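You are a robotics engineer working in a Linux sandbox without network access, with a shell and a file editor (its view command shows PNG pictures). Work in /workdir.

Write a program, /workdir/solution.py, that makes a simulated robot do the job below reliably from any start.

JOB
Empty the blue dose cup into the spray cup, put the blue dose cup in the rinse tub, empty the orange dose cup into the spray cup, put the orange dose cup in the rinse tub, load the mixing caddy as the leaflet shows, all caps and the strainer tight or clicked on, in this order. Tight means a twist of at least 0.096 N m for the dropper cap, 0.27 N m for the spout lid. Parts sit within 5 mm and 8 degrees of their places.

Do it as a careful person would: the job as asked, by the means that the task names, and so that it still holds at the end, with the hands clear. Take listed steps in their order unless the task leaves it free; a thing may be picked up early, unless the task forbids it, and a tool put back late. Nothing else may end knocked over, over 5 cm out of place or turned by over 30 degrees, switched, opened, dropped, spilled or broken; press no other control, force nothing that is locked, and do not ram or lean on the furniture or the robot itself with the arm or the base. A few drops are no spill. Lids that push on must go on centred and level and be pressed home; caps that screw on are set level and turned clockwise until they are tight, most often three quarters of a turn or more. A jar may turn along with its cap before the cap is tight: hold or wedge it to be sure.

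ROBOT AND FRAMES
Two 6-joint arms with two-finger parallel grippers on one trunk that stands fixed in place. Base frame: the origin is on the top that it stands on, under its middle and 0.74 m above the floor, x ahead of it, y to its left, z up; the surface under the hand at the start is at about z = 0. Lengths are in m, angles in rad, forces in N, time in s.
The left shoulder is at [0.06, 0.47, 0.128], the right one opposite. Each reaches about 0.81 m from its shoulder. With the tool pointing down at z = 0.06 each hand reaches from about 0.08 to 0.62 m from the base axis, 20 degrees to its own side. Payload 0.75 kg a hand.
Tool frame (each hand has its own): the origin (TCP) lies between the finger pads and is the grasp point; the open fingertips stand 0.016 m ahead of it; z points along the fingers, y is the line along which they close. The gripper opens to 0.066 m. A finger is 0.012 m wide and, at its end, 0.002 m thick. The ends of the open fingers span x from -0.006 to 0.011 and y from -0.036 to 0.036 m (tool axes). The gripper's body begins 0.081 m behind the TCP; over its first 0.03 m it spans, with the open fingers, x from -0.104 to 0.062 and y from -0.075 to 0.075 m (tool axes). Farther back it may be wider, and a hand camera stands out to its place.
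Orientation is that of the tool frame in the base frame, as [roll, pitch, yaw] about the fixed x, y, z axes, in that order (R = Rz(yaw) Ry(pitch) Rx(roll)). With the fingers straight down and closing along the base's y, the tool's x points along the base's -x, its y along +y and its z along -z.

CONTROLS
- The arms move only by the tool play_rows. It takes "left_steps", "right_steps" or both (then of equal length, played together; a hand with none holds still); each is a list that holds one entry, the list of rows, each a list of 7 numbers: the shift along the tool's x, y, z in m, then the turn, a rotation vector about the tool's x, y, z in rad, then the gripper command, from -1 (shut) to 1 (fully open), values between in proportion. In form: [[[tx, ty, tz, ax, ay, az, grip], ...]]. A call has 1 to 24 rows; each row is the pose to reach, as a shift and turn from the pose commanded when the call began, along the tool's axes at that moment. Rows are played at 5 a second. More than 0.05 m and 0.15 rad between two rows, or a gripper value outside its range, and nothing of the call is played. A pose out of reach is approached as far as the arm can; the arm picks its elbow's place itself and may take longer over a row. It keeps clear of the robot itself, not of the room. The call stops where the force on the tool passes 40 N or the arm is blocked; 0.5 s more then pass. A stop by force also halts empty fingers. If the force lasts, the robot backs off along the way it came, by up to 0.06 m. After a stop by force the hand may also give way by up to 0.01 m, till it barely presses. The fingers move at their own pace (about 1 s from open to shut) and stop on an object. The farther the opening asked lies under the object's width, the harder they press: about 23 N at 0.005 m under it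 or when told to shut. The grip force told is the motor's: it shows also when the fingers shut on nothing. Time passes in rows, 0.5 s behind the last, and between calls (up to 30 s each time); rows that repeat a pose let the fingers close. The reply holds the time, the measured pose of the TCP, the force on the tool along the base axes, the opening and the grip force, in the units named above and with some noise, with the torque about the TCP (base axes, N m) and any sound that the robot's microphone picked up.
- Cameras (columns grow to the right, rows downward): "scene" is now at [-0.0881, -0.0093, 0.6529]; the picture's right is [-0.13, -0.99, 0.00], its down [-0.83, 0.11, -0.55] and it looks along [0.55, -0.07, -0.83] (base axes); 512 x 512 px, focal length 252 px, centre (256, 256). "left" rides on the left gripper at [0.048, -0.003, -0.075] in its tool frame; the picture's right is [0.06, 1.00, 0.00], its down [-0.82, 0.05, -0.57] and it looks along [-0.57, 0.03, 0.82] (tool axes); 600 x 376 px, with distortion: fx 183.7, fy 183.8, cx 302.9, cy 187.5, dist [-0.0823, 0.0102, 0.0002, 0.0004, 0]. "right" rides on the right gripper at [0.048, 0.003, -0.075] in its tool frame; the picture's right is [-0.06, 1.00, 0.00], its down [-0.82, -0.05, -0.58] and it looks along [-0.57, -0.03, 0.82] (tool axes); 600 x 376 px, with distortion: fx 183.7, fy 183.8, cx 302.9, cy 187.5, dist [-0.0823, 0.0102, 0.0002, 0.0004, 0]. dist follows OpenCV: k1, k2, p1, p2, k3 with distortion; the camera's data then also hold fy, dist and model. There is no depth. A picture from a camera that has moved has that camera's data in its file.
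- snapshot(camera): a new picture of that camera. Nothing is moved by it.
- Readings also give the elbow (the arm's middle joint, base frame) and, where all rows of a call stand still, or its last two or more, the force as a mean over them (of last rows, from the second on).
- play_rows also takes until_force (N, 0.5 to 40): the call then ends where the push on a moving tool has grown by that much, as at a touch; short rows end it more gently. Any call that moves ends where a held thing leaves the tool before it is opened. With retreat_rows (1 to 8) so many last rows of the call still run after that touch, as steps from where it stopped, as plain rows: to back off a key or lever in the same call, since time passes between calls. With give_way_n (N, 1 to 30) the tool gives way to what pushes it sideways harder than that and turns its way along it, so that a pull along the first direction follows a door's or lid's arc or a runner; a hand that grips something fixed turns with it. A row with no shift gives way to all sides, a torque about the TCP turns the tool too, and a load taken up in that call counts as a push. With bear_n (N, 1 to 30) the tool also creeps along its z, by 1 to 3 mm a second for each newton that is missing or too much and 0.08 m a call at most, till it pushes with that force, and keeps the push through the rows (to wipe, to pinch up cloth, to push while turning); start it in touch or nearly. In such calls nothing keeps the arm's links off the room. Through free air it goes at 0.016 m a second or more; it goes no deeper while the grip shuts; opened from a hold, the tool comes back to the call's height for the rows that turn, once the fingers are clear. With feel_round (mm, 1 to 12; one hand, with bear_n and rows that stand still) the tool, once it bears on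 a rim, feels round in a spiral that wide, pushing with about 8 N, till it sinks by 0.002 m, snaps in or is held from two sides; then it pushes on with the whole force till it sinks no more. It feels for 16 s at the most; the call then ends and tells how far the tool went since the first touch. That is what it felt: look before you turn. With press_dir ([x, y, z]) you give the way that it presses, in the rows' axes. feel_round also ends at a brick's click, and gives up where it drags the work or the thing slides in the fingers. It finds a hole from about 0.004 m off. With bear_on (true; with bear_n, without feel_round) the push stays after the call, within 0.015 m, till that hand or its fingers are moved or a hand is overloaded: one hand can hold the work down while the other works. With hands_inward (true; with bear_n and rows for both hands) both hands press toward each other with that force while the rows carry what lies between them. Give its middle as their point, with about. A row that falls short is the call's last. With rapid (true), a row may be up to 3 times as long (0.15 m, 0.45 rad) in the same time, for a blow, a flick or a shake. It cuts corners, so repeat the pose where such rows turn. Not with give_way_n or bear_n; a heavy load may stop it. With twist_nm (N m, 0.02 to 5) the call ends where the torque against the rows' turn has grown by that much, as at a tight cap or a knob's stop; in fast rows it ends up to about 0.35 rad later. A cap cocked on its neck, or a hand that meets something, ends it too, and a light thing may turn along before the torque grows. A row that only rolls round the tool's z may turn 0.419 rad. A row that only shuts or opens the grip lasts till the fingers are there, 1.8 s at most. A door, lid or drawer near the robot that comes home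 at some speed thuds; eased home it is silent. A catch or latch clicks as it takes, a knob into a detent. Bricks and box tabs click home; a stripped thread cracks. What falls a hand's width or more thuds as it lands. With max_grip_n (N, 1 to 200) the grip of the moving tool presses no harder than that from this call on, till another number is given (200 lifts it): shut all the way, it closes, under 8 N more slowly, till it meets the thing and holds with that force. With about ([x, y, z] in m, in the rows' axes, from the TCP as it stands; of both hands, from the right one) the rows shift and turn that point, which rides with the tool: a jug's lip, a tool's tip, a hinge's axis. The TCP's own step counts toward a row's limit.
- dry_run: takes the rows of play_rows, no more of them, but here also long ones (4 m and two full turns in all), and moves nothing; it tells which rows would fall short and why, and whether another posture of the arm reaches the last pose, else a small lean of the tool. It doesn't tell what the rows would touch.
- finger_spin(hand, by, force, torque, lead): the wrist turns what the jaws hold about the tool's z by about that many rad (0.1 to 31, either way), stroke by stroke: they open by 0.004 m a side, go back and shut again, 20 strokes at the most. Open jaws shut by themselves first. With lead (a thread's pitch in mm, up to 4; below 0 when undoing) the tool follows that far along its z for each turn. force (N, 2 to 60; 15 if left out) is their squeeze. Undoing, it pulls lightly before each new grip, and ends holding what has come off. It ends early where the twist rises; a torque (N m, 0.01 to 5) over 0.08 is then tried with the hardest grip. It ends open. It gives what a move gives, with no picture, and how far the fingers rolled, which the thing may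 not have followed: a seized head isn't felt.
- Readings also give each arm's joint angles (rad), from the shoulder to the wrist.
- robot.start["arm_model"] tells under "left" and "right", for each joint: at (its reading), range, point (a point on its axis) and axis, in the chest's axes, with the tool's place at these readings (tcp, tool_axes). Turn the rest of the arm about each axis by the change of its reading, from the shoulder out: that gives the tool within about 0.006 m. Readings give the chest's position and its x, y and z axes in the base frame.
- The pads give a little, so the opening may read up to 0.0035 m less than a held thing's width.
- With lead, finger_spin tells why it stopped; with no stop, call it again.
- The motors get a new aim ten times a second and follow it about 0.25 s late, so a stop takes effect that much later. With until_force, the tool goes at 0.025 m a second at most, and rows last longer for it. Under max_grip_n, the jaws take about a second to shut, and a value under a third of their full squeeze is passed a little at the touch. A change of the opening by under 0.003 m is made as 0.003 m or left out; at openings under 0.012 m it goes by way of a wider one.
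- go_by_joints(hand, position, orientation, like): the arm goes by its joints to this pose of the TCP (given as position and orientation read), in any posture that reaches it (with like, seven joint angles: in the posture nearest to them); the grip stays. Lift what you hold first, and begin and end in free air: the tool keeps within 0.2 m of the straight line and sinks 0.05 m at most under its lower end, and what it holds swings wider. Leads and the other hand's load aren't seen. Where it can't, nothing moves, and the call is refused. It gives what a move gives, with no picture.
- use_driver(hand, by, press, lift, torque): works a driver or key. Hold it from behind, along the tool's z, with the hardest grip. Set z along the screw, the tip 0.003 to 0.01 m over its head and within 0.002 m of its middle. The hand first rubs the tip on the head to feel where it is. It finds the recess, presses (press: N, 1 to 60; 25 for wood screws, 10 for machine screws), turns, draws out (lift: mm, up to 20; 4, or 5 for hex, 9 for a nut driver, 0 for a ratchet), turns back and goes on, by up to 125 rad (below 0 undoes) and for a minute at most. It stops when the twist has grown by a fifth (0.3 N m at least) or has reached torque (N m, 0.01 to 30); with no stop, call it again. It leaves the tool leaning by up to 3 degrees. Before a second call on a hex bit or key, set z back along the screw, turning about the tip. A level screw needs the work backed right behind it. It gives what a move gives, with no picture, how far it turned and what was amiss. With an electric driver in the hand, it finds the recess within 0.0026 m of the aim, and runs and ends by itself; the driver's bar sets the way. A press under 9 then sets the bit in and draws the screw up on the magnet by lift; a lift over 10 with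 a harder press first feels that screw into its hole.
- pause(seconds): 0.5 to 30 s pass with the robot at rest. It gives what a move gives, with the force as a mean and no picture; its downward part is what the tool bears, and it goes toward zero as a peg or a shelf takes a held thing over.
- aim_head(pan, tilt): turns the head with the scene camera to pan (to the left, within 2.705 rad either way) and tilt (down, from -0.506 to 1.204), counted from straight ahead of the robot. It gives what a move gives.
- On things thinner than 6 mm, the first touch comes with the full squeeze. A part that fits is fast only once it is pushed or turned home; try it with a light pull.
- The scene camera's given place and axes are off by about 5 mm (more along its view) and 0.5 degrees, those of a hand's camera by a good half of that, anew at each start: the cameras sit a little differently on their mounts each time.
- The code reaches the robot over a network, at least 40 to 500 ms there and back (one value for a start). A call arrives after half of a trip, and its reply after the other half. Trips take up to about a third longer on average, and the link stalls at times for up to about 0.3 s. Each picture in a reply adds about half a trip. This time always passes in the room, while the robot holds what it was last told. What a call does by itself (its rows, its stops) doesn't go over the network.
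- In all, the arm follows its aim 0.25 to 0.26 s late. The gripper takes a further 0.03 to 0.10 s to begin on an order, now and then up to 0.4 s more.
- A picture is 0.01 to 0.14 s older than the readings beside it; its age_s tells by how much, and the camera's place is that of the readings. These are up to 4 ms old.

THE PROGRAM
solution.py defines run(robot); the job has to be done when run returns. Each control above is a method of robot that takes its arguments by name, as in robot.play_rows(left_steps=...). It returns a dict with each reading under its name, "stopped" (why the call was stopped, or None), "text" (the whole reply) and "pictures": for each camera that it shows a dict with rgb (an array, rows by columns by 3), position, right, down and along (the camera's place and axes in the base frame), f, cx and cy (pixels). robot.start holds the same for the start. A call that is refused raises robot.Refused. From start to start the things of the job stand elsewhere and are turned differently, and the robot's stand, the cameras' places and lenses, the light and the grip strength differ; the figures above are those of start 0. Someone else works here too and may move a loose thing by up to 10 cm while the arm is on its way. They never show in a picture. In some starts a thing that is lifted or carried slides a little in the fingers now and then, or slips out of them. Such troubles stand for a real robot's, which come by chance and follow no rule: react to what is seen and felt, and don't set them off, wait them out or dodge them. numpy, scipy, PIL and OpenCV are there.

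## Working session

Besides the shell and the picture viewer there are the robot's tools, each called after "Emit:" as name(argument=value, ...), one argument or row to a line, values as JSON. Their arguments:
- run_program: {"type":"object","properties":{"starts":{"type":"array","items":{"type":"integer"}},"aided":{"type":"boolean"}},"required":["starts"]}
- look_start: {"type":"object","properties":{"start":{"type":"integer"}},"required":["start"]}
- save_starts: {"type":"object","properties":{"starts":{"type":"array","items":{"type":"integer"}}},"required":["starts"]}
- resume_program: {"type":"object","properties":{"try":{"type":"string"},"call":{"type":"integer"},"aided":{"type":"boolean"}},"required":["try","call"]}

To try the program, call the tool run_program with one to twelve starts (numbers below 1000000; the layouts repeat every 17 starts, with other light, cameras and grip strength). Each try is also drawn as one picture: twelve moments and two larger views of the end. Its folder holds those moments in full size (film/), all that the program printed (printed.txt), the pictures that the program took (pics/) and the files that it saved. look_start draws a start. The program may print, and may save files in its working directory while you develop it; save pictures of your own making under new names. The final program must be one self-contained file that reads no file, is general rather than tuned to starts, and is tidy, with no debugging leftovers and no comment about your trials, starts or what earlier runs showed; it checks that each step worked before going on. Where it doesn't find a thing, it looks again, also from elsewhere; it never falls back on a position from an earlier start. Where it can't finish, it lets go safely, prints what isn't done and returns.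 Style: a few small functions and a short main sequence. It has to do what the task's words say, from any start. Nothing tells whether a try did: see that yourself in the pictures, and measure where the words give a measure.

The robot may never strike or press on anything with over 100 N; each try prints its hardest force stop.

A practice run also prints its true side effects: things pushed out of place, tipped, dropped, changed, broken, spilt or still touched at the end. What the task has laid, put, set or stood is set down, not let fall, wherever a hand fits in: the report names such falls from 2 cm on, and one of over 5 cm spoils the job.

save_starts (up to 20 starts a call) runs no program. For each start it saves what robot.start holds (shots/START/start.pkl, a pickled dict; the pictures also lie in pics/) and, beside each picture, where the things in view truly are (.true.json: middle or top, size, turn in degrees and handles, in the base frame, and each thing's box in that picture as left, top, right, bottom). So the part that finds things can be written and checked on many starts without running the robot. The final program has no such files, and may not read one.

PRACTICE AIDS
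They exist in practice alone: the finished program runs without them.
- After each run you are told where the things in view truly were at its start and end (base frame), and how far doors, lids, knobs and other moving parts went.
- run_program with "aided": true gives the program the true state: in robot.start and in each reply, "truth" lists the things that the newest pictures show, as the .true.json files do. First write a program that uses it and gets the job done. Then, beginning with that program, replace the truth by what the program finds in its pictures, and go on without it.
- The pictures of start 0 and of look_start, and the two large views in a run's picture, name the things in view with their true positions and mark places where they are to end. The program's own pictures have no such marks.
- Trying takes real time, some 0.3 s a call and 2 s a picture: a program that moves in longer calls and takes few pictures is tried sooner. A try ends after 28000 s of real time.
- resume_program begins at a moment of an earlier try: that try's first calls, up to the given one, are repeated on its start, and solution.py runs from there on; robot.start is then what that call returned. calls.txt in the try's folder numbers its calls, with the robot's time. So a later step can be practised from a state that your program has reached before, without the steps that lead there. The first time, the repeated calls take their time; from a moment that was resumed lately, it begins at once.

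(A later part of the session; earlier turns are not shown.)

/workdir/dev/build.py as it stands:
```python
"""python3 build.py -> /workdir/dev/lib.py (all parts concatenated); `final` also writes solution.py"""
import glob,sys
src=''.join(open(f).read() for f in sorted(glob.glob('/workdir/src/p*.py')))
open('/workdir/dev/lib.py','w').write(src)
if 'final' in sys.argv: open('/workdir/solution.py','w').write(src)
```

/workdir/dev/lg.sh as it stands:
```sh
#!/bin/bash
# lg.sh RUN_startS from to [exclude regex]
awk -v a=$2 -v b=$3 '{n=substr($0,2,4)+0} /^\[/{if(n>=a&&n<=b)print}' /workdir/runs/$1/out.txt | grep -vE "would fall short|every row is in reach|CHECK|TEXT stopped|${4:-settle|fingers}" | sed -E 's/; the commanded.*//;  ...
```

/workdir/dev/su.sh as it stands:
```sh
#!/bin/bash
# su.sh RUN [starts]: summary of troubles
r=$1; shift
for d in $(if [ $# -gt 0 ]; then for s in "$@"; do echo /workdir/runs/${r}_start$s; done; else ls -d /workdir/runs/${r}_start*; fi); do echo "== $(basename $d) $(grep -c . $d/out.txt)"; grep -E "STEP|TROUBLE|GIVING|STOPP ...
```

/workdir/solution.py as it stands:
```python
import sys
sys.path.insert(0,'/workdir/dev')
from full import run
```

Emit:
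run_program(
  starts=[51,52,54,55,56,57,58,59,60,63,64,67],
  aided=true,
)

```text
start 51: the program ran to its end; ended at 2293 s after 1052 calls; force stops 0; side effects: none; picture: runs/044_start51/film.png
truly, at the start (base frame, m): blue dose cup middle [0.354, 0.075, 0.03], turned -21.0 degrees; spray cup middle [0.48, 0.043, 0.045], turned 119.0 degrees; rinse tub inside top [0.322, 0.349, 0.004], turned -71.0 degrees; orange dose cup middle [0.566, 0.284, 0.022], turned -128.0 degrees; mixing caddy middle [0.336, -0.1, 0.016], turned -90.0 degrees; reducer dropper middle [0.458, -0.338, 0.082], turned 135.0 degrees; gloss dropper middle [0.333, -0.378, 0.067], turned -90.0 degrees; paint dropper middle [0.266, -0.489, 0.049], turned -98.0 degrees; dropper cap middle [0.509, -0.433, 0.01], turned 20.0 degrees; dropper cap middle [0.245, -0.295, 0.018], turned 90.0 degrees; dropper cap middle [0.475, -0.137, 0.01], turned -108.0 degrees; spout lid middle [0.194, 0.203, 0.022], turned -176.0 degrees; paint strainer middle [0.234, -0.04, 0.007], turned -22.0 degrees; dust cap middle [0.565, 0.18, 0.014], turned -24.0 degrees; cup board middle [0.336, 0.15, 0.004], turned -90.0 degrees; polishing cloth middle [0.338, -0.624, 0.017], its own corners [[0.346, -0.633, 0.001], [0.391, -0.539, 0.001], [0.364, -0.552, 0.034], [0.264, -0.756, 0.001]], 26% lying open
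truly, at the end (base frame, m): blue dose cup middle [0.356, 0.362, 0.026], turned -85.0 degrees; spray cup middle [0.297, -0.1, 0.049], turned 111.0 degrees; rinse tub inside top [0.322, 0.349, 0.004], turned -71.0 degrees; orange dose cup middle [0.289, 0.339, 0.026], turned -44.0 degrees; mixing caddy middle [0.336, -0.101, 0.016], turned -90.0 degrees; reducer dropper middle [0.373, -0.019, 0.082], turned -177.0 degrees; gloss dropper middle [0.372, -0.106, 0.067], turned -56.0 degrees; paint dropper middle [0.373, -0.18, 0.057], turned -53.0 degrees; dropper cap middle [0.373, -0.019, 0.15], turned -95.0 degrees; dropper cap middle [0.372, -0.106, 0.12], turned -63.0 degrees; dropper cap middle [0.373, -0.18, 0.099], turned 98.0 degrees; spout lid middle [0.297, -0.1, 0.097], turned -83.0 degrees; dust cap middle [0.297, -0.1, 0.114], turned -47.0 degrees; rinse tub middle [0.322, 0.349, 0.011], turned -71.0 degrees; polishing cloth middle [0.338, -0.624, 0.017], its own corners [[0.346, -0.633, 0.001], [0.391, -0.539, 0.001], [0.364, -0.552, 0.034], [0.264, -0.756, 0.001]], 26% lying open; bottle board middle [0.336, -0.34, 0.004], turned -90.0 degrees
DONE 24
real 1902 cpu 222 calls 1044

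start 52: the program ran to its end; ended at 2399 s after 1087 calls; force stops 0; side effects: none; picture: runs/044_start52/film.png
truly, at the start (base frame, m): blue dose cup middle [0.462, 0.207, 0.022], turned 156.0 degrees; spray cup middle [0.31, 0.237, 0.049], turned 90.0 degrees; rinse tub inside top [0.25, 0.396, 0.004], turned -78.0 degrees; orange dose cup middle [0.395, 0.167, 0.03], turned -44.0 degrees; mixing caddy middle [0.288, -0.061, 0.016], turned -92.0 degrees; reducer dropper middle [0.42, -0.137, 0.074], turned 80.0 degrees; gloss dropper middle [0.283, -0.328, 0.067], turned -90.0 degrees; paint dropper middle [0.189, -0.425, 0.017], turned -169.0 degrees; dropper cap middle [0.417, -0.352, 0.015], turned -46.0 degrees; dropper cap middle [0.195, -0.245, 0.018], turned 90.0 degrees; dropper cap middle [0.408, -0.271, 0.018], turned -152.0 degrees; spout lid middle [0.102, -0.059, 0.017], turned -117.0 degrees; paint strainer middle [0.374, 0.309, 0.007], turned -61.0 degrees; dust cap middle [0.011, 0.19, 0.014], turned -40.0 degrees; polishing cloth middle [0.288, -0.574, 0.017], its own corners [[0.296, -0.583, 0.001], [0.341, -0.489, 0.001], [0.314, -0.502, 0.034], [0.214, -0.706, 0.001]], 26% lying open; cup board middle [0.286, 0.2, 0.004], turned -90.0 degrees
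truly, at the end (base frame, m): blue dose cup middle [0.286, 0.402, 0.026], turned 71.0 degrees; spray cup middle [0.25, -0.059, 0.049], turned 73.0 degrees; rinse tub inside top [0.25, 0.396, 0.004], turned -78.0 degrees; orange dose cup middle [0.218, 0.391, 0.026], turned -18.0 degrees; mixing caddy middle [0.289, -0.062, 0.016], turned -92.0 degrees; reducer dropper middle [0.328, 0.018, 0.082], turned 97.0 degrees; gloss dropper middle [0.326, -0.069, 0.067], turned -73.0 degrees; paint dropper middle [0.324, -0.142, 0.057], turned -45.0 degrees; dropper cap middle [0.328, 0.018, 0.15], turned -157.0 degrees; dropper cap middle [0.326, -0.069, 0.12], turned -92.0 degrees; dropper cap middle [0.324, -0.142, 0.099], turned 68.0 degrees; spout lid middle [0.25, -0.059, 0.097], turned -72.0 degrees; dust cap middle [0.25, -0.059, 0.114], turned -52.0 degrees; polishing cloth middle [0.288, -0.574, 0.017], its own corners [[0.296, -0.583, 0.001], [0.341, -0.489, 0.001], [0.314, -0.502, 0.034], [0.214, -0.706, 0.001]], 26% lying open; rinse tub middle [0.25, 0.396, 0.011], turned -78.0 degrees; bottle board middle [0.286, -0.289, 0.004], turned -90.0 degrees
DONE 24
real 1947 cpu 224 calls 1071

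start 54: the program ran to its end; ended at 2279 s after 968 calls; force stops 0; side effects: none; picture: runs/044_start54/film.png
truly, at the start (base frame, m): blue dose cup middle [0.155, -0.057, 0.022], turned -28.0 degrees; spray cup middle [0.407, 0.3, 0.047], turned -110.0 degrees; rinse tub inside top [0.235, 0.391, 0.004], turned -108.0 degrees; orange dose cup middle [0.375, 0.162, 0.03], turned -159.0 degrees; mixing caddy middle [0.293, -0.058, 0.016], turned -89.0 degrees; reducer dropper middle [0.436, -0.394, 0.074], turned 93.0 degrees; gloss dropper middle [0.287, -0.329, 0.067], turned -88.0 degrees; paint dropper middle [0.258, -0.417, 0.049], turned 97.0 degrees; dropper cap middle [0.367, -0.232, 0.018], turned -48.0 degrees; dropper cap middle [0.197, -0.248, 0.018], turned 92.0 degrees; dropper cap middle [0.412, -0.097, 0.01], turned -30.0 degrees; spout lid middle [0.035, 0.177, 0.017], turned -90.0 degrees; paint strainer middle [0.32, 0.25, 0.015], turned 109.0 degrees; dust cap middle [0.108, 0.166, 0.014], turned -96.0 degrees; polishing cloth middle [0.288, -0.574, 0.017], its own corners [[0.296, -0.583, 0.001], [0.341, -0.489, 0.001], [0.314, -0.502, 0.034], [0.214, -0.706, 0.001]], 26% lying open; cup board middle [0.297, 0.203, 0.004], turned -94.0 degrees
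truly, at the end (base frame, m): blue dose cup middle [0.272, 0.379, 0.026], turned -52.0 degrees; spray cup middle [0.252, -0.058, 0.049], turned 121.0 degrees; rinse tub inside top [0.235, 0.391, 0.004], turned -108.0 degrees; orange dose cup middle [0.202, 0.401, 0.026], turned 169.0 degrees; mixing caddy middle [0.292, -0.057, 0.016], turned -89.0 degrees; reducer dropper middle [0.327, 0.023, 0.082], turned 145.0 degrees; gloss dropper middle [0.329, -0.062, 0.067], turned -60.0 degrees; paint dropper middle [0.331, -0.136, 0.057], turned 125.0 degrees; dropper cap middle [0.327, 0.023, 0.15], turned 120.0 degrees; dropper cap middle [0.329, -0.062, 0.12], turned -92.0 degrees; dropper cap middle [0.331, -0.136, 0.099], turned -177.0 degrees; spout lid middle [0.252, -0.058, 0.097], turned -58.0 degrees; dust cap middle [0.252, -0.058, 0.114], turned -113.0 degrees; polishing cloth middle [0.288, -0.574, 0.017], its own corners [[0.296, -0.583, 0.001], [0.341, -0.489, 0.001], [0.314, -0.502, 0.034], [0.214, -0.706, 0.001]], 26% lying open; rinse tub middle [0.235, 0.391, 0.011], turned -108.0 degrees; bottle board middle [0.289, -0.29, 0.004], turned -88.0 degrees
DONE 24
real 1855 cpu 179 calls 968

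start 55: the program ran to its end; ended at 2581 s after 1174 calls; force stops 0; side effects: none; picture: runs/044_start55/film.png
truly, at the start (base frame, m): blue dose cup middle [0.256, 0.176, 0.03], turned 156.0 degrees; spray cup middle [0.458, -0.158, 0.041], turned -89.0 degrees; rinse tub inside top [0.291, 0.334, 0.004], turned -77.0 degrees; orange dose cup middle [0.41, 0.139, 0.03], turned 28.0 degrees; mixing caddy middle [0.316, -0.1, 0.016], turned -97.0 degrees; reducer dropper middle [0.457, -0.383, 0.082], turned -105.0 degrees; gloss dropper middle [0.333, -0.378, 0.067], turned -90.0 degrees; paint dropper middle [0.291, -0.455, 0.049], turned 178.0 degrees; dropper cap middle [0.423, -0.477, 0.01], turned -52.0 degrees; dropper cap middle [0.245, -0.295, 0.018], turned 90.0 degrees; dropper cap middle [0.482, -0.302, 0.013], turned -95.0 degrees; spout lid middle [0.098, 0.136, 0.017], turned 114.0 degrees; paint strainer middle [0.416, 0.07, 0.016], turned -22.0 degrees; dust cap middle [0.494, 0.211, 0.014], turned -99.0 degrees; rinse tub middle [0.291, 0.334, 0.011], turned -77.0 degrees; bottle board middle [0.336, -0.34, 0.004], turned -90.0 degrees
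truly, at the end (base frame, m): blue dose cup middle [0.325, 0.343, 0.026], turned -145.0 degrees; spray cup middle [0.28, -0.094, 0.049], turned -118.0 degrees; rinse tub inside top [0.291, 0.334, 0.004], turned -77.0 degrees; orange dose cup middle [0.261, 0.325, 0.026], turned -86.0 degrees; mixing caddy middle [0.316, -0.1, 0.016], turned -97.0 degrees; reducer dropper middle [0.363, -0.026, 0.082], turned -58.0 degrees; gloss dropper middle [0.353, -0.11, 0.067], turned -54.0 degrees; paint dropper middle [0.343, -0.183, 0.057], turned -151.0 degrees; dropper cap middle [0.363, -0.026, 0.15], turned -174.0 degrees; dropper cap middle [0.353, -0.11, 0.12], turned -73.0 degrees; dropper cap middle [0.343, -0.183, 0.099], turned -74.0 degrees; spout lid middle [0.28, -0.094, 0.097], turned 93.0 degrees; dust cap middle [0.28, -0.094, 0.114], turned 152.0 degrees; rinse tub middle [0.291, 0.334, 0.011], turned -77.0 degrees; polishing cloth middle [0.338, -0.624, 0.017], its own corners [[0.346, -0.633, 0.001], [0.391, -0.539, 0.001], [0.364, -0.552, 0.034], [0.264, -0.756, 0.001]], 26% lying open; bottle board middle [0.336, -0.34, 0.004], turned -90.0 degrees
DONE 24
real 2040 cpu 237 calls 1171

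start 56: the program ran to its end; ended at 2479 s after 1052 calls; force stops 0; side effects: none; picture: runs/044_start56/film.png
truly, at the start (base frame, m): blue dose cup middle [0.536, 0.324, 0.022], turned 68.0 degrees; spray cup middle [0.196, 0.014, 0.041], turned -21.0 degrees; rinse tub inside top [0.303, 0.438, 0.004], turned -85.0 degrees; orange dose cup middle [0.436, 0.225, 0.03], turned 19.0 degrees; mixing caddy middle [0.336, 0.0, 0.016], turned -90.0 degrees; reducer dropper middle [0.094, -0.103, 0.074], turned -43.0 degrees; gloss dropper middle [0.333, -0.278, 0.067], turned -90.0 degrees; paint dropper middle [0.104, -0.321, 0.049], turned -3.0 degrees; dropper cap middle [0.452, -0.124, 0.01], turned 53.0 degrees; dropper cap middle [0.245, -0.195, 0.018], turned 90.0 degrees; dropper cap middle [0.312, -0.206, 0.018], turned -49.0 degrees; spout lid middle [0.446, 0.303, 0.025], turned -166.0 degrees; paint strainer middle [0.182, 0.37, 0.007], turned 176.0 degrees; dust cap middle [0.337, 0.37, 0.014], turned 0.0 degrees; polishing cloth middle [0.338, -0.524, 0.017], its own corners [[0.346, -0.533, 0.001], [0.391, -0.439, 0.001], [0.364, -0.452, 0.034], [0.264, -0.656, 0.001]], 26% lying open; cup board middle [0.336, 0.25, 0.004], turned -90.0 degrees
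truly, at the end (base frame, m): blue dose cup middle [0.339, 0.442, 0.026], turned -45.0 degrees; spray cup middle [0.299, -0.001, 0.049], turned -3.0 degrees; rinse tub inside top [0.303, 0.438, 0.004], turned -85.0 degrees; orange dose cup middle [0.271, 0.437, 0.026], turned 36.0 degrees; mixing caddy middle [0.336, -0.001, 0.016], turned -90.0 degrees; reducer dropper middle [0.375, 0.08, 0.082], turned 5.0 degrees; gloss dropper middle [0.374, -0.006, 0.067], turned -69.0 degrees; paint dropper middle [0.374, -0.08, 0.057], turned -22.0 degrees; dropper cap middle [0.375, 0.08, 0.15], turned 176.0 degrees; dropper cap middle [0.374, -0.006, 0.12], turned -108.0 degrees; dropper cap middle [0.374, -0.08, 0.099], turned 139.0 degrees; spout lid middle [0.299, -0.001, 0.097], turned 166.0 degrees; dust cap middle [0.299, -0.001, 0.114], turned 155.0 degrees; polishing cloth middle [0.338, -0.524, 0.017], its own corners [[0.346, -0.533, 0.001], [0.391, -0.439, 0.001], [0.364, -0.452, 0.034], [0.264, -0.656, 0.001]], 26% lying open; rinse tub middle [0.303, 0.438, 0.011], turned -85.0 degrees; cup board middle [0.336, 0.25, 0.004], turned -90.0 degrees
DONE 24
real 1932 cpu 202 calls 1052

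start 57: the program ran to its end; ended at 2643 s after 1170 calls; force stops 0; side effects: none; picture: runs/044_start57/film.png
truly, at the start (base frame, m): blue dose cup middle [0.492, 0.224, 0.022], turned 177.0 degrees; spray cup middle [0.252, 0.128, 0.049], turned 71.0 degrees; rinse tub inside top [0.288, 0.386, 0.004], turned -101.0 degrees; orange dose cup middle [0.466, 0.339, 0.022], turned 6.0 degrees; mixing caddy middle [0.336, -0.05, 0.016], turned -90.0 degrees; reducer dropper middle [0.568, -0.334, 0.025], turned 93.0 degrees; gloss dropper middle [0.333, -0.328, 0.067], turned -90.0 degrees; paint dropper middle [0.133, -0.346, 0.018], turned 91.0 degrees; dropper cap middle [0.381, -0.267, 0.018], turned 168.0 degrees; dropper cap middle [0.245, -0.245, 0.018], turned 90.0 degrees; dropper cap middle [0.465, -0.094, 0.01], turned -177.0 degrees; spout lid middle [0.153, 0.199, 0.021], turned -4.0 degrees; paint strainer middle [0.26, 0.276, 0.015], turned -112.0 degrees; dust cap middle [0.304, 0.28, 0.022], turned -84.0 degrees; polishing cloth middle [0.338, -0.574, 0.017], its own corners [[0.346, -0.583, 0.001], [0.391, -0.489, 0.001], [0.364, -0.502, 0.034], [0.264, -0.706, 0.001]], 26% lying open; cup board middle [0.307, 0.204, 0.004], turned -95.0 degrees
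truly, at the end (base frame, m): blue dose cup middle [0.324, 0.379, 0.026], turned -103.0 degrees; spray cup middle [0.297, -0.05, 0.049], turned 88.0 degrees; rinse tub inside top [0.288, 0.386, 0.004], turned -101.0 degrees; orange dose cup middle [0.254, 0.393, 0.026], turned 75.0 degrees; mixing caddy middle [0.337, -0.05, 0.016], turned -90.0 degrees; reducer dropper middle [0.374, 0.031, 0.082], turned 139.0 degrees; gloss dropper middle [0.374, -0.055, 0.067], turned -71.0 degrees; paint dropper middle [0.376, -0.131, 0.057], turned 116.0 degrees; dropper cap middle [0.374, 0.031, 0.15], turned 132.0 degrees; dropper cap middle [0.374, -0.055, 0.12], turned -99.0 degrees; dropper cap middle [0.376, -0.131, 0.099], turned 28.0 degrees; spout lid middle [0.297, -0.05, 0.097], turned -22.0 degrees; dust cap middle [0.297, -0.05, 0.114], turned -138.0 degrees; rinse tub middle [0.288, 0.386, 0.011], turned -101.0 degrees; polishing cloth middle [0.338, -0.574, 0.017], its own corners [[0.346, -0.583, 0.001], [0.391, -0.489, 0.001], [0.364, -0.502, 0.034], [0.264, -0.706, 0.001]], 26% lying open; bottle board middle [0.336, -0.29, 0.004], turned -90.0 degrees
DONE 24
real 2117 cpu 260 calls 1170

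start 58: the program ran to its end; ended at 2421 s after 973 calls; force stops 0; side effects: none; picture: runs/044_start58/film.png
truly, at the start (base frame, m): blue dose cup middle [0.383, 0.274, 0.03], turned -16.0 degrees; spray cup middle [0.287, 0.316, 0.049], turned -54.0 degrees; rinse tub inside top [0.309, 0.422, 0.004], turned -86.0 degrees; orange dose cup middle [0.078, 0.328, 0.022], turned -22.0 degrees; mixing caddy middle [0.336, 0.0, 0.016], turned -90.0 degrees; reducer dropper middle [0.465, -0.134, 0.074], turned 28.0 degrees; gloss dropper middle [0.333, -0.278, 0.067], turned -90.0 degrees; paint dropper middle [0.283, -0.38, 0.049], turned 37.0 degrees; dropper cap middle [0.472, 0.059, 0.01], turned 53.0 degrees; dropper cap middle [0.245, -0.195, 0.018], turned 90.0 degrees; dropper cap middle [0.164, -0.152, 0.01], turned 158.0 degrees; spout lid middle [0.049, 0.167, 0.017], turned 6.0 degrees; paint strainer middle [0.483, 0.243, 0.007], turned -94.0 degrees; dust cap middle [0.19, 0.097, 0.014], turned 159.0 degrees; polishing cloth middle [0.338, -0.524, 0.017], its own corners [[0.346, -0.533, 0.001], [0.391, -0.439, 0.001], [0.364, -0.452, 0.034], [0.264, -0.656, 0.001]], 26% lying open; cup board middle [0.336, 0.25, 0.004], turned -90.0 degrees
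truly, at the end (base frame, m): blue dose cup middle [0.344, 0.424, 0.026], turned -31.0 degrees; spray cup middle [0.3, 0.0, 0.049], turned -75.0 degrees; rinse tub inside top [0.309, 0.422, 0.004], turned -86.0 degrees; orange dose cup middle [0.273, 0.421, 0.026], turned 57.0 degrees; mixing caddy middle [0.336, -0.001, 0.016], turned -90.0 degrees; reducer dropper middle [0.376, 0.079, 0.082], turned 44.0 degrees; gloss dropper middle [0.374, -0.006, 0.067], turned -67.0 degrees; paint dropper middle [0.375, -0.081, 0.057], turned 69.0 degrees; dropper cap middle [0.376, 0.079, 0.15], turned -134.0 degrees; dropper cap middle [0.374, -0.006, 0.12], turned -133.0 degrees; dropper cap middle [0.375, -0.081, 0.099], turned -54.0 degrees; spout lid middle [0.3, 0.0, 0.097], turned 17.0 degrees; dust cap middle [0.3, 0.0, 0.114], turned 176.0 degrees; polishing cloth middle [0.338, -0.524, 0.017], its own corners [[0.346, -0.533, 0.001], [0.391, -0.439, 0.001], [0.364, -0.452, 0.034], [0.264, -0.656, 0.001]], 26% lying open; rinse tub middle [0.309, 0.422, 0.011], turned -86.0 degrees; cup board middle [0.336, 0.25, 0.004], turned -90.0 degrees
DONE 24
real 1928 cpu 204 calls 970

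start 59: the program ran to its end; ended at 2375 s after 1042 calls; force stops 0; side effects: none; picture: runs/044_start59/film.png
truly, at the start (base frame, m): blue dose cup middle [0.531, 0.206, 0.022], turned -82.0 degrees; spray cup middle [0.155, -0.042, 0.041], turned -68.0 degrees; rinse tub inside top [0.275, 0.308, 0.004], turned -91.0 degrees; orange dose cup middle [0.077, 0.126, 0.022], turned 84.0 degrees; mixing caddy middle [0.286, -0.1, 0.016], turned -90.0 degrees; reducer dropper middle [0.425, -0.068, 0.074], turned 111.0 degrees; gloss dropper middle [0.283, -0.378, 0.067], turned -90.0 degrees; paint dropper middle [0.185, -0.474, 0.049], turned 2.0 degrees; dropper cap middle [0.503, -0.362, 0.01], turned 11.0 degrees; dropper cap middle [0.195, -0.295, 0.018], turned 90.0 degrees; dropper cap middle [0.428, 0.019, 0.01], turned 162.0 degrees; spout lid middle [0.156, 0.145, 0.024], turned 100.0 degrees; paint strainer middle [0.384, 0.069, 0.015], turned 143.0 degrees; dust cap middle [0.307, 0.202, 0.022], turned -26.0 degrees; cup board middle [0.286, 0.15, 0.004], turned -90.0 degrees; polishing cloth middle [0.288, -0.624, 0.017], its own corners [[0.296, -0.633, 0.001], [0.341, -0.539, 0.001], [0.314, -0.552, 0.034], [0.214, -0.756, 0.001]], 26% lying open
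truly, at the end (base frame, m): blue dose cup middle [0.313, 0.304, 0.026], turned 145.0 degrees; spray cup middle [0.246, -0.101, 0.049], turned -141.0 degrees; rinse tub inside top [0.276, 0.307, 0.004], turned -90.0 degrees; orange dose cup middle [0.239, 0.313, 0.026], turned 51.0 degrees; mixing caddy middle [0.286, -0.102, 0.016], turned -90.0 degrees; reducer dropper middle [0.322, -0.022, 0.082], turned 125.0 degrees; gloss dropper middle [0.323, -0.107, 0.067], turned -63.0 degrees; paint dropper middle [0.322, -0.183, 0.057], turned 49.0 degrees; dropper cap middle [0.322, -0.022, 0.15], turned 160.0 degrees; dropper cap middle [0.323, -0.107, 0.12], turned -92.0 degrees; dropper cap middle [0.322, -0.183, 0.099], turned -22.0 degrees; spout lid middle [0.246, -0.101, 0.097], turned -159.0 degrees; dust cap middle [0.246, -0.101, 0.114], turned 176.0 degrees; polishing cloth middle [0.288, -0.624, 0.017], its own corners [[0.296, -0.633, 0.001], [0.341, -0.539, 0.001], [0.314, -0.552, 0.034], [0.214, -0.756, 0.001]], 26% lying open; bottle board middle [0.286, -0.34, 0.004], turned -90.0 degrees; rinse tub middle [0.276, 0.307, 0.011], turned -90.0 degrees
DONE 24
real 1998 cpu 230 calls 1026

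start 60: the program ran to its end; ended at 2674 s after 1052 calls; force stops 0; side effects: none; picture: runs/044_start60/film.png
truly, at the start (base frame, m): blue dose cup middle [0.59, 0.233, 0.022], turned -22.0 degrees; spray cup middle [0.306, 0.196, 0.049], turned -55.0 degrees; rinse tub inside top [0.332, 0.443, 0.004], turned -85.0 degrees; orange dose cup middle [0.333, 0.334, 0.03], turned -120.0 degrees; mixing caddy middle [0.326, -0.002, 0.016], turned -88.0 degrees; reducer dropper middle [0.13, -0.168, 0.074], turned -170.0 degrees; gloss dropper middle [0.333, -0.278, 0.067], turned -90.0 degrees; paint dropper middle [0.235, -0.345, 0.049], turned 10.0 degrees; dropper cap middle [0.206, 0.093, 0.01], turned -84.0 degrees; dropper cap middle [0.245, -0.195, 0.018], turned 90.0 degrees; dropper cap middle [0.441, -0.151, 0.014], turned -153.0 degrees; spout lid middle [0.405, 0.206, 0.025], turned -70.0 degrees; paint strainer middle [0.215, 0.252, 0.015], turned 1.0 degrees; dust cap middle [0.449, 0.033, 0.014], turned -54.0 degrees; polishing cloth middle [0.338, -0.524, 0.017], its own corners [[0.346, -0.533, 0.001], [0.391, -0.439, 0.001], [0.364, -0.452, 0.034], [0.264, -0.656, 0.001]], 26% lying open; cup board middle [0.329, 0.246, 0.004], turned -89.0 degrees
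truly, at the end (base frame, m): blue dose cup middle [0.368, 0.446, 0.026], turned -128.0 degrees; spray cup middle [0.288, -0.003, 0.049], turned -68.0 degrees; rinse tub inside top [0.332, 0.443, 0.004], turned -85.0 degrees; orange dose cup middle [0.298, 0.44, 0.026], turned -101.0 degrees; mixing caddy middle [0.326, -0.001, 0.016], turned -88.0 degrees; reducer dropper middle [0.362, 0.081, 0.082], turned 169.0 degrees; gloss dropper middle [0.363, -0.005, 0.067], turned -59.0 degrees; paint dropper middle [0.367, -0.079, 0.057], turned 26.0 degrees; dropper cap middle [0.362, 0.081, 0.15], turned 86.0 degrees; dropper cap middle [0.363, -0.005, 0.12], turned -120.0 degrees; dropper cap middle [0.367, -0.079, 0.099], turned -38.0 degrees; spout lid middle [0.288, -0.003, 0.097], turned -93.0 degrees; dust cap middle [0.288, -0.003, 0.114], turned -111.0 degrees; polishing cloth middle [0.338, -0.524, 0.017], its own corners [[0.346, -0.533, 0.001], [0.391, -0.439, 0.001], [0.364, -0.452, 0.034], [0.264, -0.656, 0.001]], 26% lying open; rinse tub middle [0.332, 0.443, 0.011], turned -85.0 degrees; cup board middle [0.329, 0.247, 0.004], turned -89.0 degrees
DONE 24
real 2049 cpu 220 calls 1052

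start 63: the program ran to its end; ended at 2754 s after 1150 calls; force stops 0; side effects: none; picture: runs/044_start63/film.png
truly, at the start (base frame, m): blue dose cup middle [0.561, 0.27, 0.022], turned 44.0 degrees; spray cup middle [0.26, 0.204, 0.049], turned 8.0 degrees; rinse tub inside top [0.297, 0.338, 0.004], turned -109.0 degrees; orange dose cup middle [0.316, 0.089, 0.03], turned -114.0 degrees; mixing caddy middle [0.349, -0.106, 0.016], turned -88.0 degrees; reducer dropper middle [0.56, -0.353, 0.026], turned 77.0 degrees; gloss dropper middle [0.333, -0.378, 0.067], turned -90.0 degrees; paint dropper middle [0.368, -0.469, 0.049], turned -111.0 degrees; dropper cap middle [0.465, -0.439, 0.01], turned -180.0 degrees; dropper cap middle [0.245, -0.295, 0.018], turned 90.0 degrees; dropper cap middle [0.472, 0.02, 0.01], turned -132.0 degrees; spout lid middle [0.451, 0.179, 0.025], turned 41.0 degrees; paint strainer middle [0.229, 0.039, 0.007], turned 140.0 degrees; dust cap middle [0.474, -0.066, 0.014], turned -34.0 degrees; cup board middle [0.336, 0.15, 0.004], turned -90.0 degrees; polishing cloth middle [0.338, -0.624, 0.017], its own corners [[0.346, -0.633, 0.001], [0.391, -0.539, 0.001], [0.364, -0.552, 0.034], [0.264, -0.756, 0.001]], 26% lying open
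truly, at the end (base frame, m): blue dose cup middle [0.33, 0.326, 0.026], turned -103.0 degrees; spray cup middle [0.31, -0.107, 0.049], turned 32.0 degrees; rinse tub inside top [0.297, 0.338, 0.004], turned -109.0 degrees; orange dose cup middle [0.263, 0.349, 0.026], turned 0.0 degrees; mixing caddy middle [0.349, -0.106, 0.016], turned -88.0 degrees; reducer dropper middle [0.383, -0.024, 0.082], turned 168.0 degrees; gloss dropper middle [0.388, -0.11, 0.067], turned -50.0 degrees; paint dropper middle [0.389, -0.185, 0.057], turned -50.0 degrees; dropper cap middle [0.383, -0.024, 0.15], turned 76.0 degrees; dropper cap middle [0.388, -0.11, 0.12], turned -77.0 degrees; dropper cap middle [0.389, -0.185, 0.099], turned 44.0 degrees; spout lid middle [0.31, -0.107, 0.097], turned 23.0 degrees; dust cap middle [0.31, -0.107, 0.114], turned 2.0 degrees; rinse tub middle [0.297, 0.338, 0.011], turned -109.0 degrees; bottle board middle [0.336, -0.34, 0.004], turned -90.0 degrees; polishing cloth middle [0.338, -0.624, 0.017], its own corners [[0.346, -0.633, 0.001], [0.391, -0.539, 0.001], [0.364, -0.552, 0.034], [0.264, -0.756, 0.001]], 26% lying open
DONE 24
real 2100 cpu 297 calls 1137

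start 64: the program ran to its end; ended at 2444 s after 1011 calls; force stops 0; side effects: none; picture: runs/044_start64/film.png
truly, at the start (base frame, m): blue dose cup middle [0.325, 0.273, 0.03], turned 38.0 degrees; spray cup middle [0.164, 0.168, 0.041], turned 179.0 degrees; rinse tub inside top [0.283, 0.386, 0.004], turned -83.0 degrees; orange dose cup middle [0.464, 0.099, 0.022], turned 124.0 degrees; mixing caddy middle [0.333, -0.054, 0.016], turned -88.0 degrees; reducer dropper middle [0.455, -0.495, 0.026], turned -179.0 degrees; gloss dropper middle [0.333, -0.328, 0.067], turned -90.0 degrees; paint dropper middle [0.206, -0.43, 0.049], turned 150.0 degrees; dropper cap middle [0.503, -0.32, 0.01], turned 65.0 degrees; dropper cap middle [0.245, -0.245, 0.018], turned 90.0 degrees; dropper cap middle [0.169, -0.137, 0.01], turned -106.0 degrees; spout lid middle [0.407, 0.203, 0.025], turned -5.0 degrees; paint strainer middle [0.516, 0.3, 0.007], turned 89.0 degrees; dust cap middle [0.203, -0.035, 0.014], turned -92.0 degrees; polishing cloth middle [0.338, -0.574, 0.017], its own corners [[0.346, -0.583, 0.001], [0.391, -0.489, 0.001], [0.364, -0.502, 0.034], [0.264, -0.706, 0.001]], 26% lying open; cup board middle [0.316, 0.192, 0.004], turned -91.0 degrees
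truly, at the end (base frame, m): blue dose cup middle [0.317, 0.392, 0.026], turned 34.0 degrees; spray cup middle [0.295, -0.057, 0.049], turned -166.0 degrees; rinse tub inside top [0.283, 0.386, 0.004], turned -83.0 degrees; orange dose cup middle [0.249, 0.382, 0.026], turned -45.0 degrees; mixing caddy middle [0.334, -0.054, 0.016], turned -87.0 degrees; reducer dropper middle [0.369, 0.028, 0.082], turned -50.0 degrees; gloss dropper middle [0.371, -0.058, 0.067], turned -63.0 degrees; paint dropper middle [0.376, -0.133, 0.057], turned -178.0 degrees; dropper cap middle [0.369, 0.028, 0.15], turned -66.0 degrees; dropper cap middle [0.371, -0.058, 0.12], turned -84.0 degrees; dropper cap middle [0.376, -0.133, 0.099], turned 42.0 degrees; spout lid middle [0.295, -0.057, 0.097], turned -22.0 degrees; dust cap middle [0.295, -0.057, 0.114], turned -67.0 degrees; rinse tub middle [0.283, 0.386, 0.011], turned -83.0 degrees; polishing cloth middle [0.338, -0.574, 0.017], its own corners [[0.346, -0.583, 0.001], [0.391, -0.489, 0.001], [0.364, -0.502, 0.034], [0.264, -0.706, 0.001]], 26% lying open; bottle board middle [0.336, -0.29, 0.004], turned -90.0 degrees
DONE 24
real 1961 cpu 191 calls 1005

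start 67: the program ran to its end; ended at 2664 s after 1169 calls; force stops 0; side effects: none; picture: runs/044_start67/film.png
truly, at the start (base frame, m): blue dose cup middle [0.632, 0.171, 0.022], turned -171.0 degrees; spray cup middle [0.484, 0.129, 0.045], turned -36.0 degrees; rinse tub inside top [0.282, 0.328, 0.004], turned -91.0 degrees; orange dose cup middle [0.117, 0.117, 0.022], turned 15.0 degrees; mixing caddy middle [0.326, -0.108, 0.016], turned -89.0 degrees; reducer dropper middle [0.508, -0.394, 0.074], turned -121.0 degrees; gloss dropper middle [0.333, -0.378, 0.067], turned -90.0 degrees; paint dropper middle [0.267, -0.474, 0.049], turned -33.0 degrees; dropper cap middle [0.378, -0.287, 0.018], turned -142.0 degrees; dropper cap middle [0.245, -0.295, 0.018], turned 90.0 degrees; dropper cap middle [0.443, 0.018, 0.01], turned -125.0 degrees; spout lid middle [0.28, 0.132, 0.025], turned -100.0 degrees; paint strainer middle [0.315, 0.256, 0.007], turned 30.0 degrees; dust cap middle [0.372, 0.167, 0.022], turned 62.0 degrees; cup board middle [0.336, 0.15, 0.004], turned -90.0 degrees; rinse tub middle [0.282, 0.328, 0.011], turned -91.0 degrees
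truly, at the end (base frame, m): blue dose cup middle [0.318, 0.328, 0.026], turned 16.0 degrees; spray cup middle [0.29, -0.109, 0.049], turned -80.0 degrees; rinse tub inside top [0.282, 0.328, 0.004], turned -91.0 degrees; orange dose cup middle [0.247, 0.329, 0.026], turned 46.0 degrees; mixing caddy middle [0.327, -0.108, 0.016], turned -89.0 degrees; reducer dropper middle [0.364, -0.027, 0.082], turned -69.0 degrees; gloss dropper middle [0.365, -0.113, 0.067], turned -54.0 degrees; paint dropper middle [0.367, -0.187, 0.057], turned 12.0 degrees; dropper cap middle [0.364, -0.027, 0.15], turned 55.0 degrees; dropper cap middle [0.365, -0.113, 0.12], turned -74.0 degrees; dropper cap middle [0.367, -0.187, 0.099], turned 45.0 degrees; spout lid middle [0.29, -0.109, 0.097], turned -100.0 degrees; dust cap middle [0.29, -0.109, 0.114], turned 137.0 degrees; rinse tub middle [0.282, 0.328, 0.011], turned -91.0 degrees; polishing cloth middle [0.338, -0.624, 0.017], its own corners [[0.347, -0.633, 0.001], [0.392, -0.538, 0.001], [0.364, -0.552, 0.034], [0.264, -0.756, 0.001]], 26% lying open; bottle board middle [0.336, -0.34, 0.004], turned -90.0 degrees
DONE 24
real 2119 cpu 273 calls 1169
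```

```bash
cd /workdir/dev; ./su.sh 044
```

```text
== 044_start51 829
[ 402] STEP 9 screw the blue cap on the gloss
   [ 404] TROUBLE the blue cap is not where it was
[1034] STEP 23 keep the orange dose cup in the rinse tub
   [1044] DONE
== 044_start52 825
[1042] STEP 23 keep the orange dose cup in the rinse tub
   [1071] DONE
== 044_start54 726
[ 963] STEP 23 keep the orange dose cup in the rinse tub
   [ 968] DONE
== 044_start55 843
[ 828] STEP 14 screw the spout lid on the spray cup
   [ 831] TROUBLE the spout lid is not where it was
[1166] STEP 23 keep the orange dose cup in the rinse tub
   [1171] DONE
== 044_start56 793
[1042] STEP 23 keep the orange dose cup in the rinse tub
   [1052] DONE
== 044_start57 843
[1165] STEP 23 keep the orange dose cup in the rinse tub
   [1170] DONE
== 044_start58 764
[ 960] STEP 23 keep the orange dose cup in the rinse tub
   [ 970] DONE
== 044_start59 809
[ 169] STEP 3 put the orange dose cup in the rinse tub
   [ 183] TROUBLE the orange dose cup is not where it was
[ 718] STEP 13 put the spray cup in the caddy
   [ 728] STOPPED stopped in row 5 (right hand): the held thing left the tool
   [ 728] TROUBLE the right arm was stopped: stopped in row 5 (right hand): the held thing left the tool
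[1021] STEP 23 keep the orange dose cup in the rinse tub
   [1026] DONE
== 044_start60 818
[ 403] STEP 9 screw the blue cap on the gloss
   [ 405] TROUBLE the blue cap is not where it was
[ 799] STEP 14 screw the spout lid on the spray cup
   [ 824] TROUBLE no clear way for the left arm
[1047] STEP 23 keep the orange dose cup in the rinse tub
   [1052] DONE
== 044_start63 868
[1132] STEP 23 keep the orange dose cup in the rinse tub
   [1137] DONE
== 044_start64 770
[ 982] STEP 23 keep the orange dose cup in the rinse tub
   [1005] DONE
== 044_start67 884
[1164] STEP 23 keep the orange dose cup in the rinse tub
   [1169] DONE
```

```bash
cd /workdir/dev; X='settle|approach|look (left|right) $|CHECKP'; W=150 ./lg.sh 044_start59 169 215 "$X"; echo; W=150 ./lg.sh 044_start59 718 790 "$X"; echo;  W=150 ./lg.sh 044_start60 799 850 "$X"
```

```text
[ 169] STEP 3 put the orange dose cup in the rinse tub real 565
[ 169] find paint
[ 169] inspect paint
[ 171] look right 
[ 173] look right 
[ 173] -> 0.8018
[ 173] INSPECTED paint 0.80 agree 0.80 rate 0.67 [-4.3 -1.6 -0.1]
[ 174] set_down orange dose cup seat(rinse tub,[0.249 0.317 0.004])
[ 177] look left rin_tub:93(4.1,0.4) ora_dos:94(4.6,5.7)
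[ 177] lower orange dose cup seat(rinse tub,[0.247 0.314 0.004])
[ 179] -> True
[ 179] let_go orange dose cup rinse tub
[ 181] fingers left (0.04675) -> 0.0461 0.1 moved [-0.3 -0. 0. ]
[ 183] look left rin_tub:63(1.3,0.1) ora_dos:20
[ 183] TROUBLE the orange dose cup is not where it was
[ 183] recover keep_load=1
[ 184] find rinse tub
[ 184] inspect rinse tub
[ 186] look left blu_dos:89(1.1,1.8) ora_dos:77(5.0,1.8)
[ 188] look left ora_dos:84(1.5,1.6)
[ 188] -> 0.8154
[ 188] INSPECTED rinse tub 0.82 agree 0.82 rate 0.95 [-5.7 -4.7 0.1]
[ 189] STEP 4 put the reducer in the caddy real 616
[ 189] pick reducer hold(right,grip(w23,l-15),1)
[ 191] look right reduc:89 ora_dos:81(2.2,0.1)
[ 194] look right reduc:86
[ 201] fingers right (0,200) -> 0.0222 29.0 moved [0.7 0. 1. ]
[ 203] look right reduc:82(1.6,0.1) blu_dos:41
[ 203] set_down reducer seat(caddy,[ 0.329 -0.016 0.008])
[ 205] look right caddy:97 reduc:82
[ 209] look left reduc:89
[ 209] lower reducer seat(caddy,[ 0.329 -0.016 0.008])
[ 213] -> True
[ 213] let_go reducer caddy
[ 215] fingers right (0.0372) -> 0.0372 0.0 moved [-0. 0.1 0.1]

[ 718] STEP 13 put the spray cup in the caddy real 1542
[ 718] pick spray cup hold(right,grip(w52,l-0),1)
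[ 720] look right spr_cup:96
[ 722] look right spr_cup:89
[ 725] fingers right (0,14) -> 0.0516 13.6 moved [ 0.5 -0. -0.4]
[ 727] look right rin_tub:46 spr_cup:87
[ 727] set_down spray cup seat(caddy,[ 0.253 -0.098 0.008])
[ 728] STOPPED row 5 (right hand): the held thing left the tool
[ 728] TROUBLE the right arm was stopped: row 5 (right hand): the held thing left the tool
[ 728] recover keep_load=1
[ 730] find caddy
[ 730] inspect caddy
[ 732] look right spr_cup:95(4.9,1.0)
[ 734] look right cap_red:22 spr_cup:85(0.8,1.1)
[ 734] -> 0.9356
[ 734] INSPECTED caddy 0.94 agree 0.94 rate 0.60 [-4.6 -4.1 0. ]
[ 734] find capped reducer
[ 735] inspect capped reducer
[ 737] look right 
[ 739] look right 
[ 739] -> 1.085
[ 739] INSPECTED capped reducer 1.09 agree 0.76 rate 0.42 base [-4.5 -4.3 -2.5]
[ 740] pick spray cup hold(right,grip(w52,l-0),1)
[ 742] look right spr_cup:92
[ 746] look right spr_cup:94
[ 750] fingers right (0,14) -> 0.0517 13.9 moved [ 0.1 -0.1 -0.1]
[ 752] look right spr_cup:85
[ 752] set_down spray cup seat(caddy,[ 0.253 -0.098 0.008])
[ 755] look right caddy:66 rin_tub:12 spr_cup:83
[ 761] look left spr_cup:84
[ 761] lower spray cup seat(caddy,[ 0.253 -0.098 0.008])
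[ 767] -> True
[ 767] let_go spray cup caddy
[ 769] fingers right (0.066) -> 0.0657 0.1 moved [-0.1 -0.1 -0.3]
[ 771] look right spr_cup:92
[ 774] STEP 14 screw the spout lid on the spray cup real 1622
[ 774] find rinse tub
[ 774] inspect rinse tub
[ 776] look left 
[ 778] look left 
[ 778] -> 0.8295
[ 778] INSPECTED rinse tub 0.83 agree 0.83 rate 0.95 [-5.9 -4.9 0.1]
[ 779] make_room spray cup function
[ 779] plan_twist (1.297,hold(left,grip(w52,l-70),1),hold(right,grip(w60,l-0),7))
[ 779] pick spout lid hold(left,grip(w20,l-25),1)
[ 782] look left spo_lid:79
[ 784] look left spo_lid:77
[ 786] fingers left (0,200) -> 0.0189 28.5 moved [-0.1 0.5 -0.3]
[ 788] look left spo_lid:86
[ 788] set_down spout lid seat(spray cup,[ 0.253 -0.098 0.084])

[ 799] STEP 14 screw the spout lid on the spray cup real 1632
[ 799] make_room spray cup function
[ 799] plan_twist (1.517,hold(left,grip(w52,l-70),1),hold(right,grip(w60,l-0),7))
[ 799] pick spout lid hold(left,grip(w20,l-0),1)
[ 801] look left spo_lid:92
[ 803] look left spo_lid:86
[ 805] fingers left (0,200) -> 0.0187 28.1 moved [-0.6 -0.2 0.5]
[ 807] look left spo_lid:89(1.8,1.2)
[ 807] set_down spout lid seat(spray cup,[0.289 0.003 0.084])
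[ 810] look left spo_lid:84
[ 814] look right cap_pai:45 spo_lid:92(1.3,1.0)
[ 814] lower spout lid seat(spray cup,[0.289 0.003 0.084])
[ 817] -> True
[ 817] let_go spout lid spray cup
[ 819] fingers left (0.034) -> 0.0336 0.1 moved [ 0. 0.1 -0.2]
[ 821] look left spo_lid:87
[ 824] screw_on spray cup spout lid
[ 824] plan_twist (1.514,hold(left,grip(w52,l-70),1),hold(right,grip(w60,l-0),7))
[ 824] TROUBLE no clear way for the left arm
[ 824] recover keep_load=1
[ 824] find spray cup
[ 824] inspect spray cup
[ 827] look left 
[ 829] look left rin_tub:86(1.4,0.2)
[ 829] -> 1.291
[ 829] INSPECTED spray cup 1.29 agree 0.96 rate 0.40 base [-1.6 -5. -0.3]
[ 831] screw_on spray cup spout lid
[ 831] plan_twist (1.469,hold(left,grip(w52,l-70),1),hold(right,grip(w60,l-0),7))
[ 834] look left cup_boa:24 cap_glo:40 spr_cup:88
[ 836] look left caddy:42 bot_boa:24 cap_glo:23 spr_cup:90
[ 839] fingers left (0,200) -> 0.0516 27.8 moved [ 0.1 -0.1 -0. ]
[ 842] look right spo_lid:84
[ 844] look right spo_lid:86
```

```bash
cd /workdir; cp solution.py dev/stub.py; cd dev; python3 build.py final; cd ..; wc solution.py; grep -nE "truth|open\(|pickle|print" solution.py; python3 -c "import solution"; rm -rf __pycache__
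```

```text
  2321  13853 113803 solution.py
2320:        print(f"Giving up, as {trouble}. Not done: " + "; ".join(step[0] for step in steps))
```

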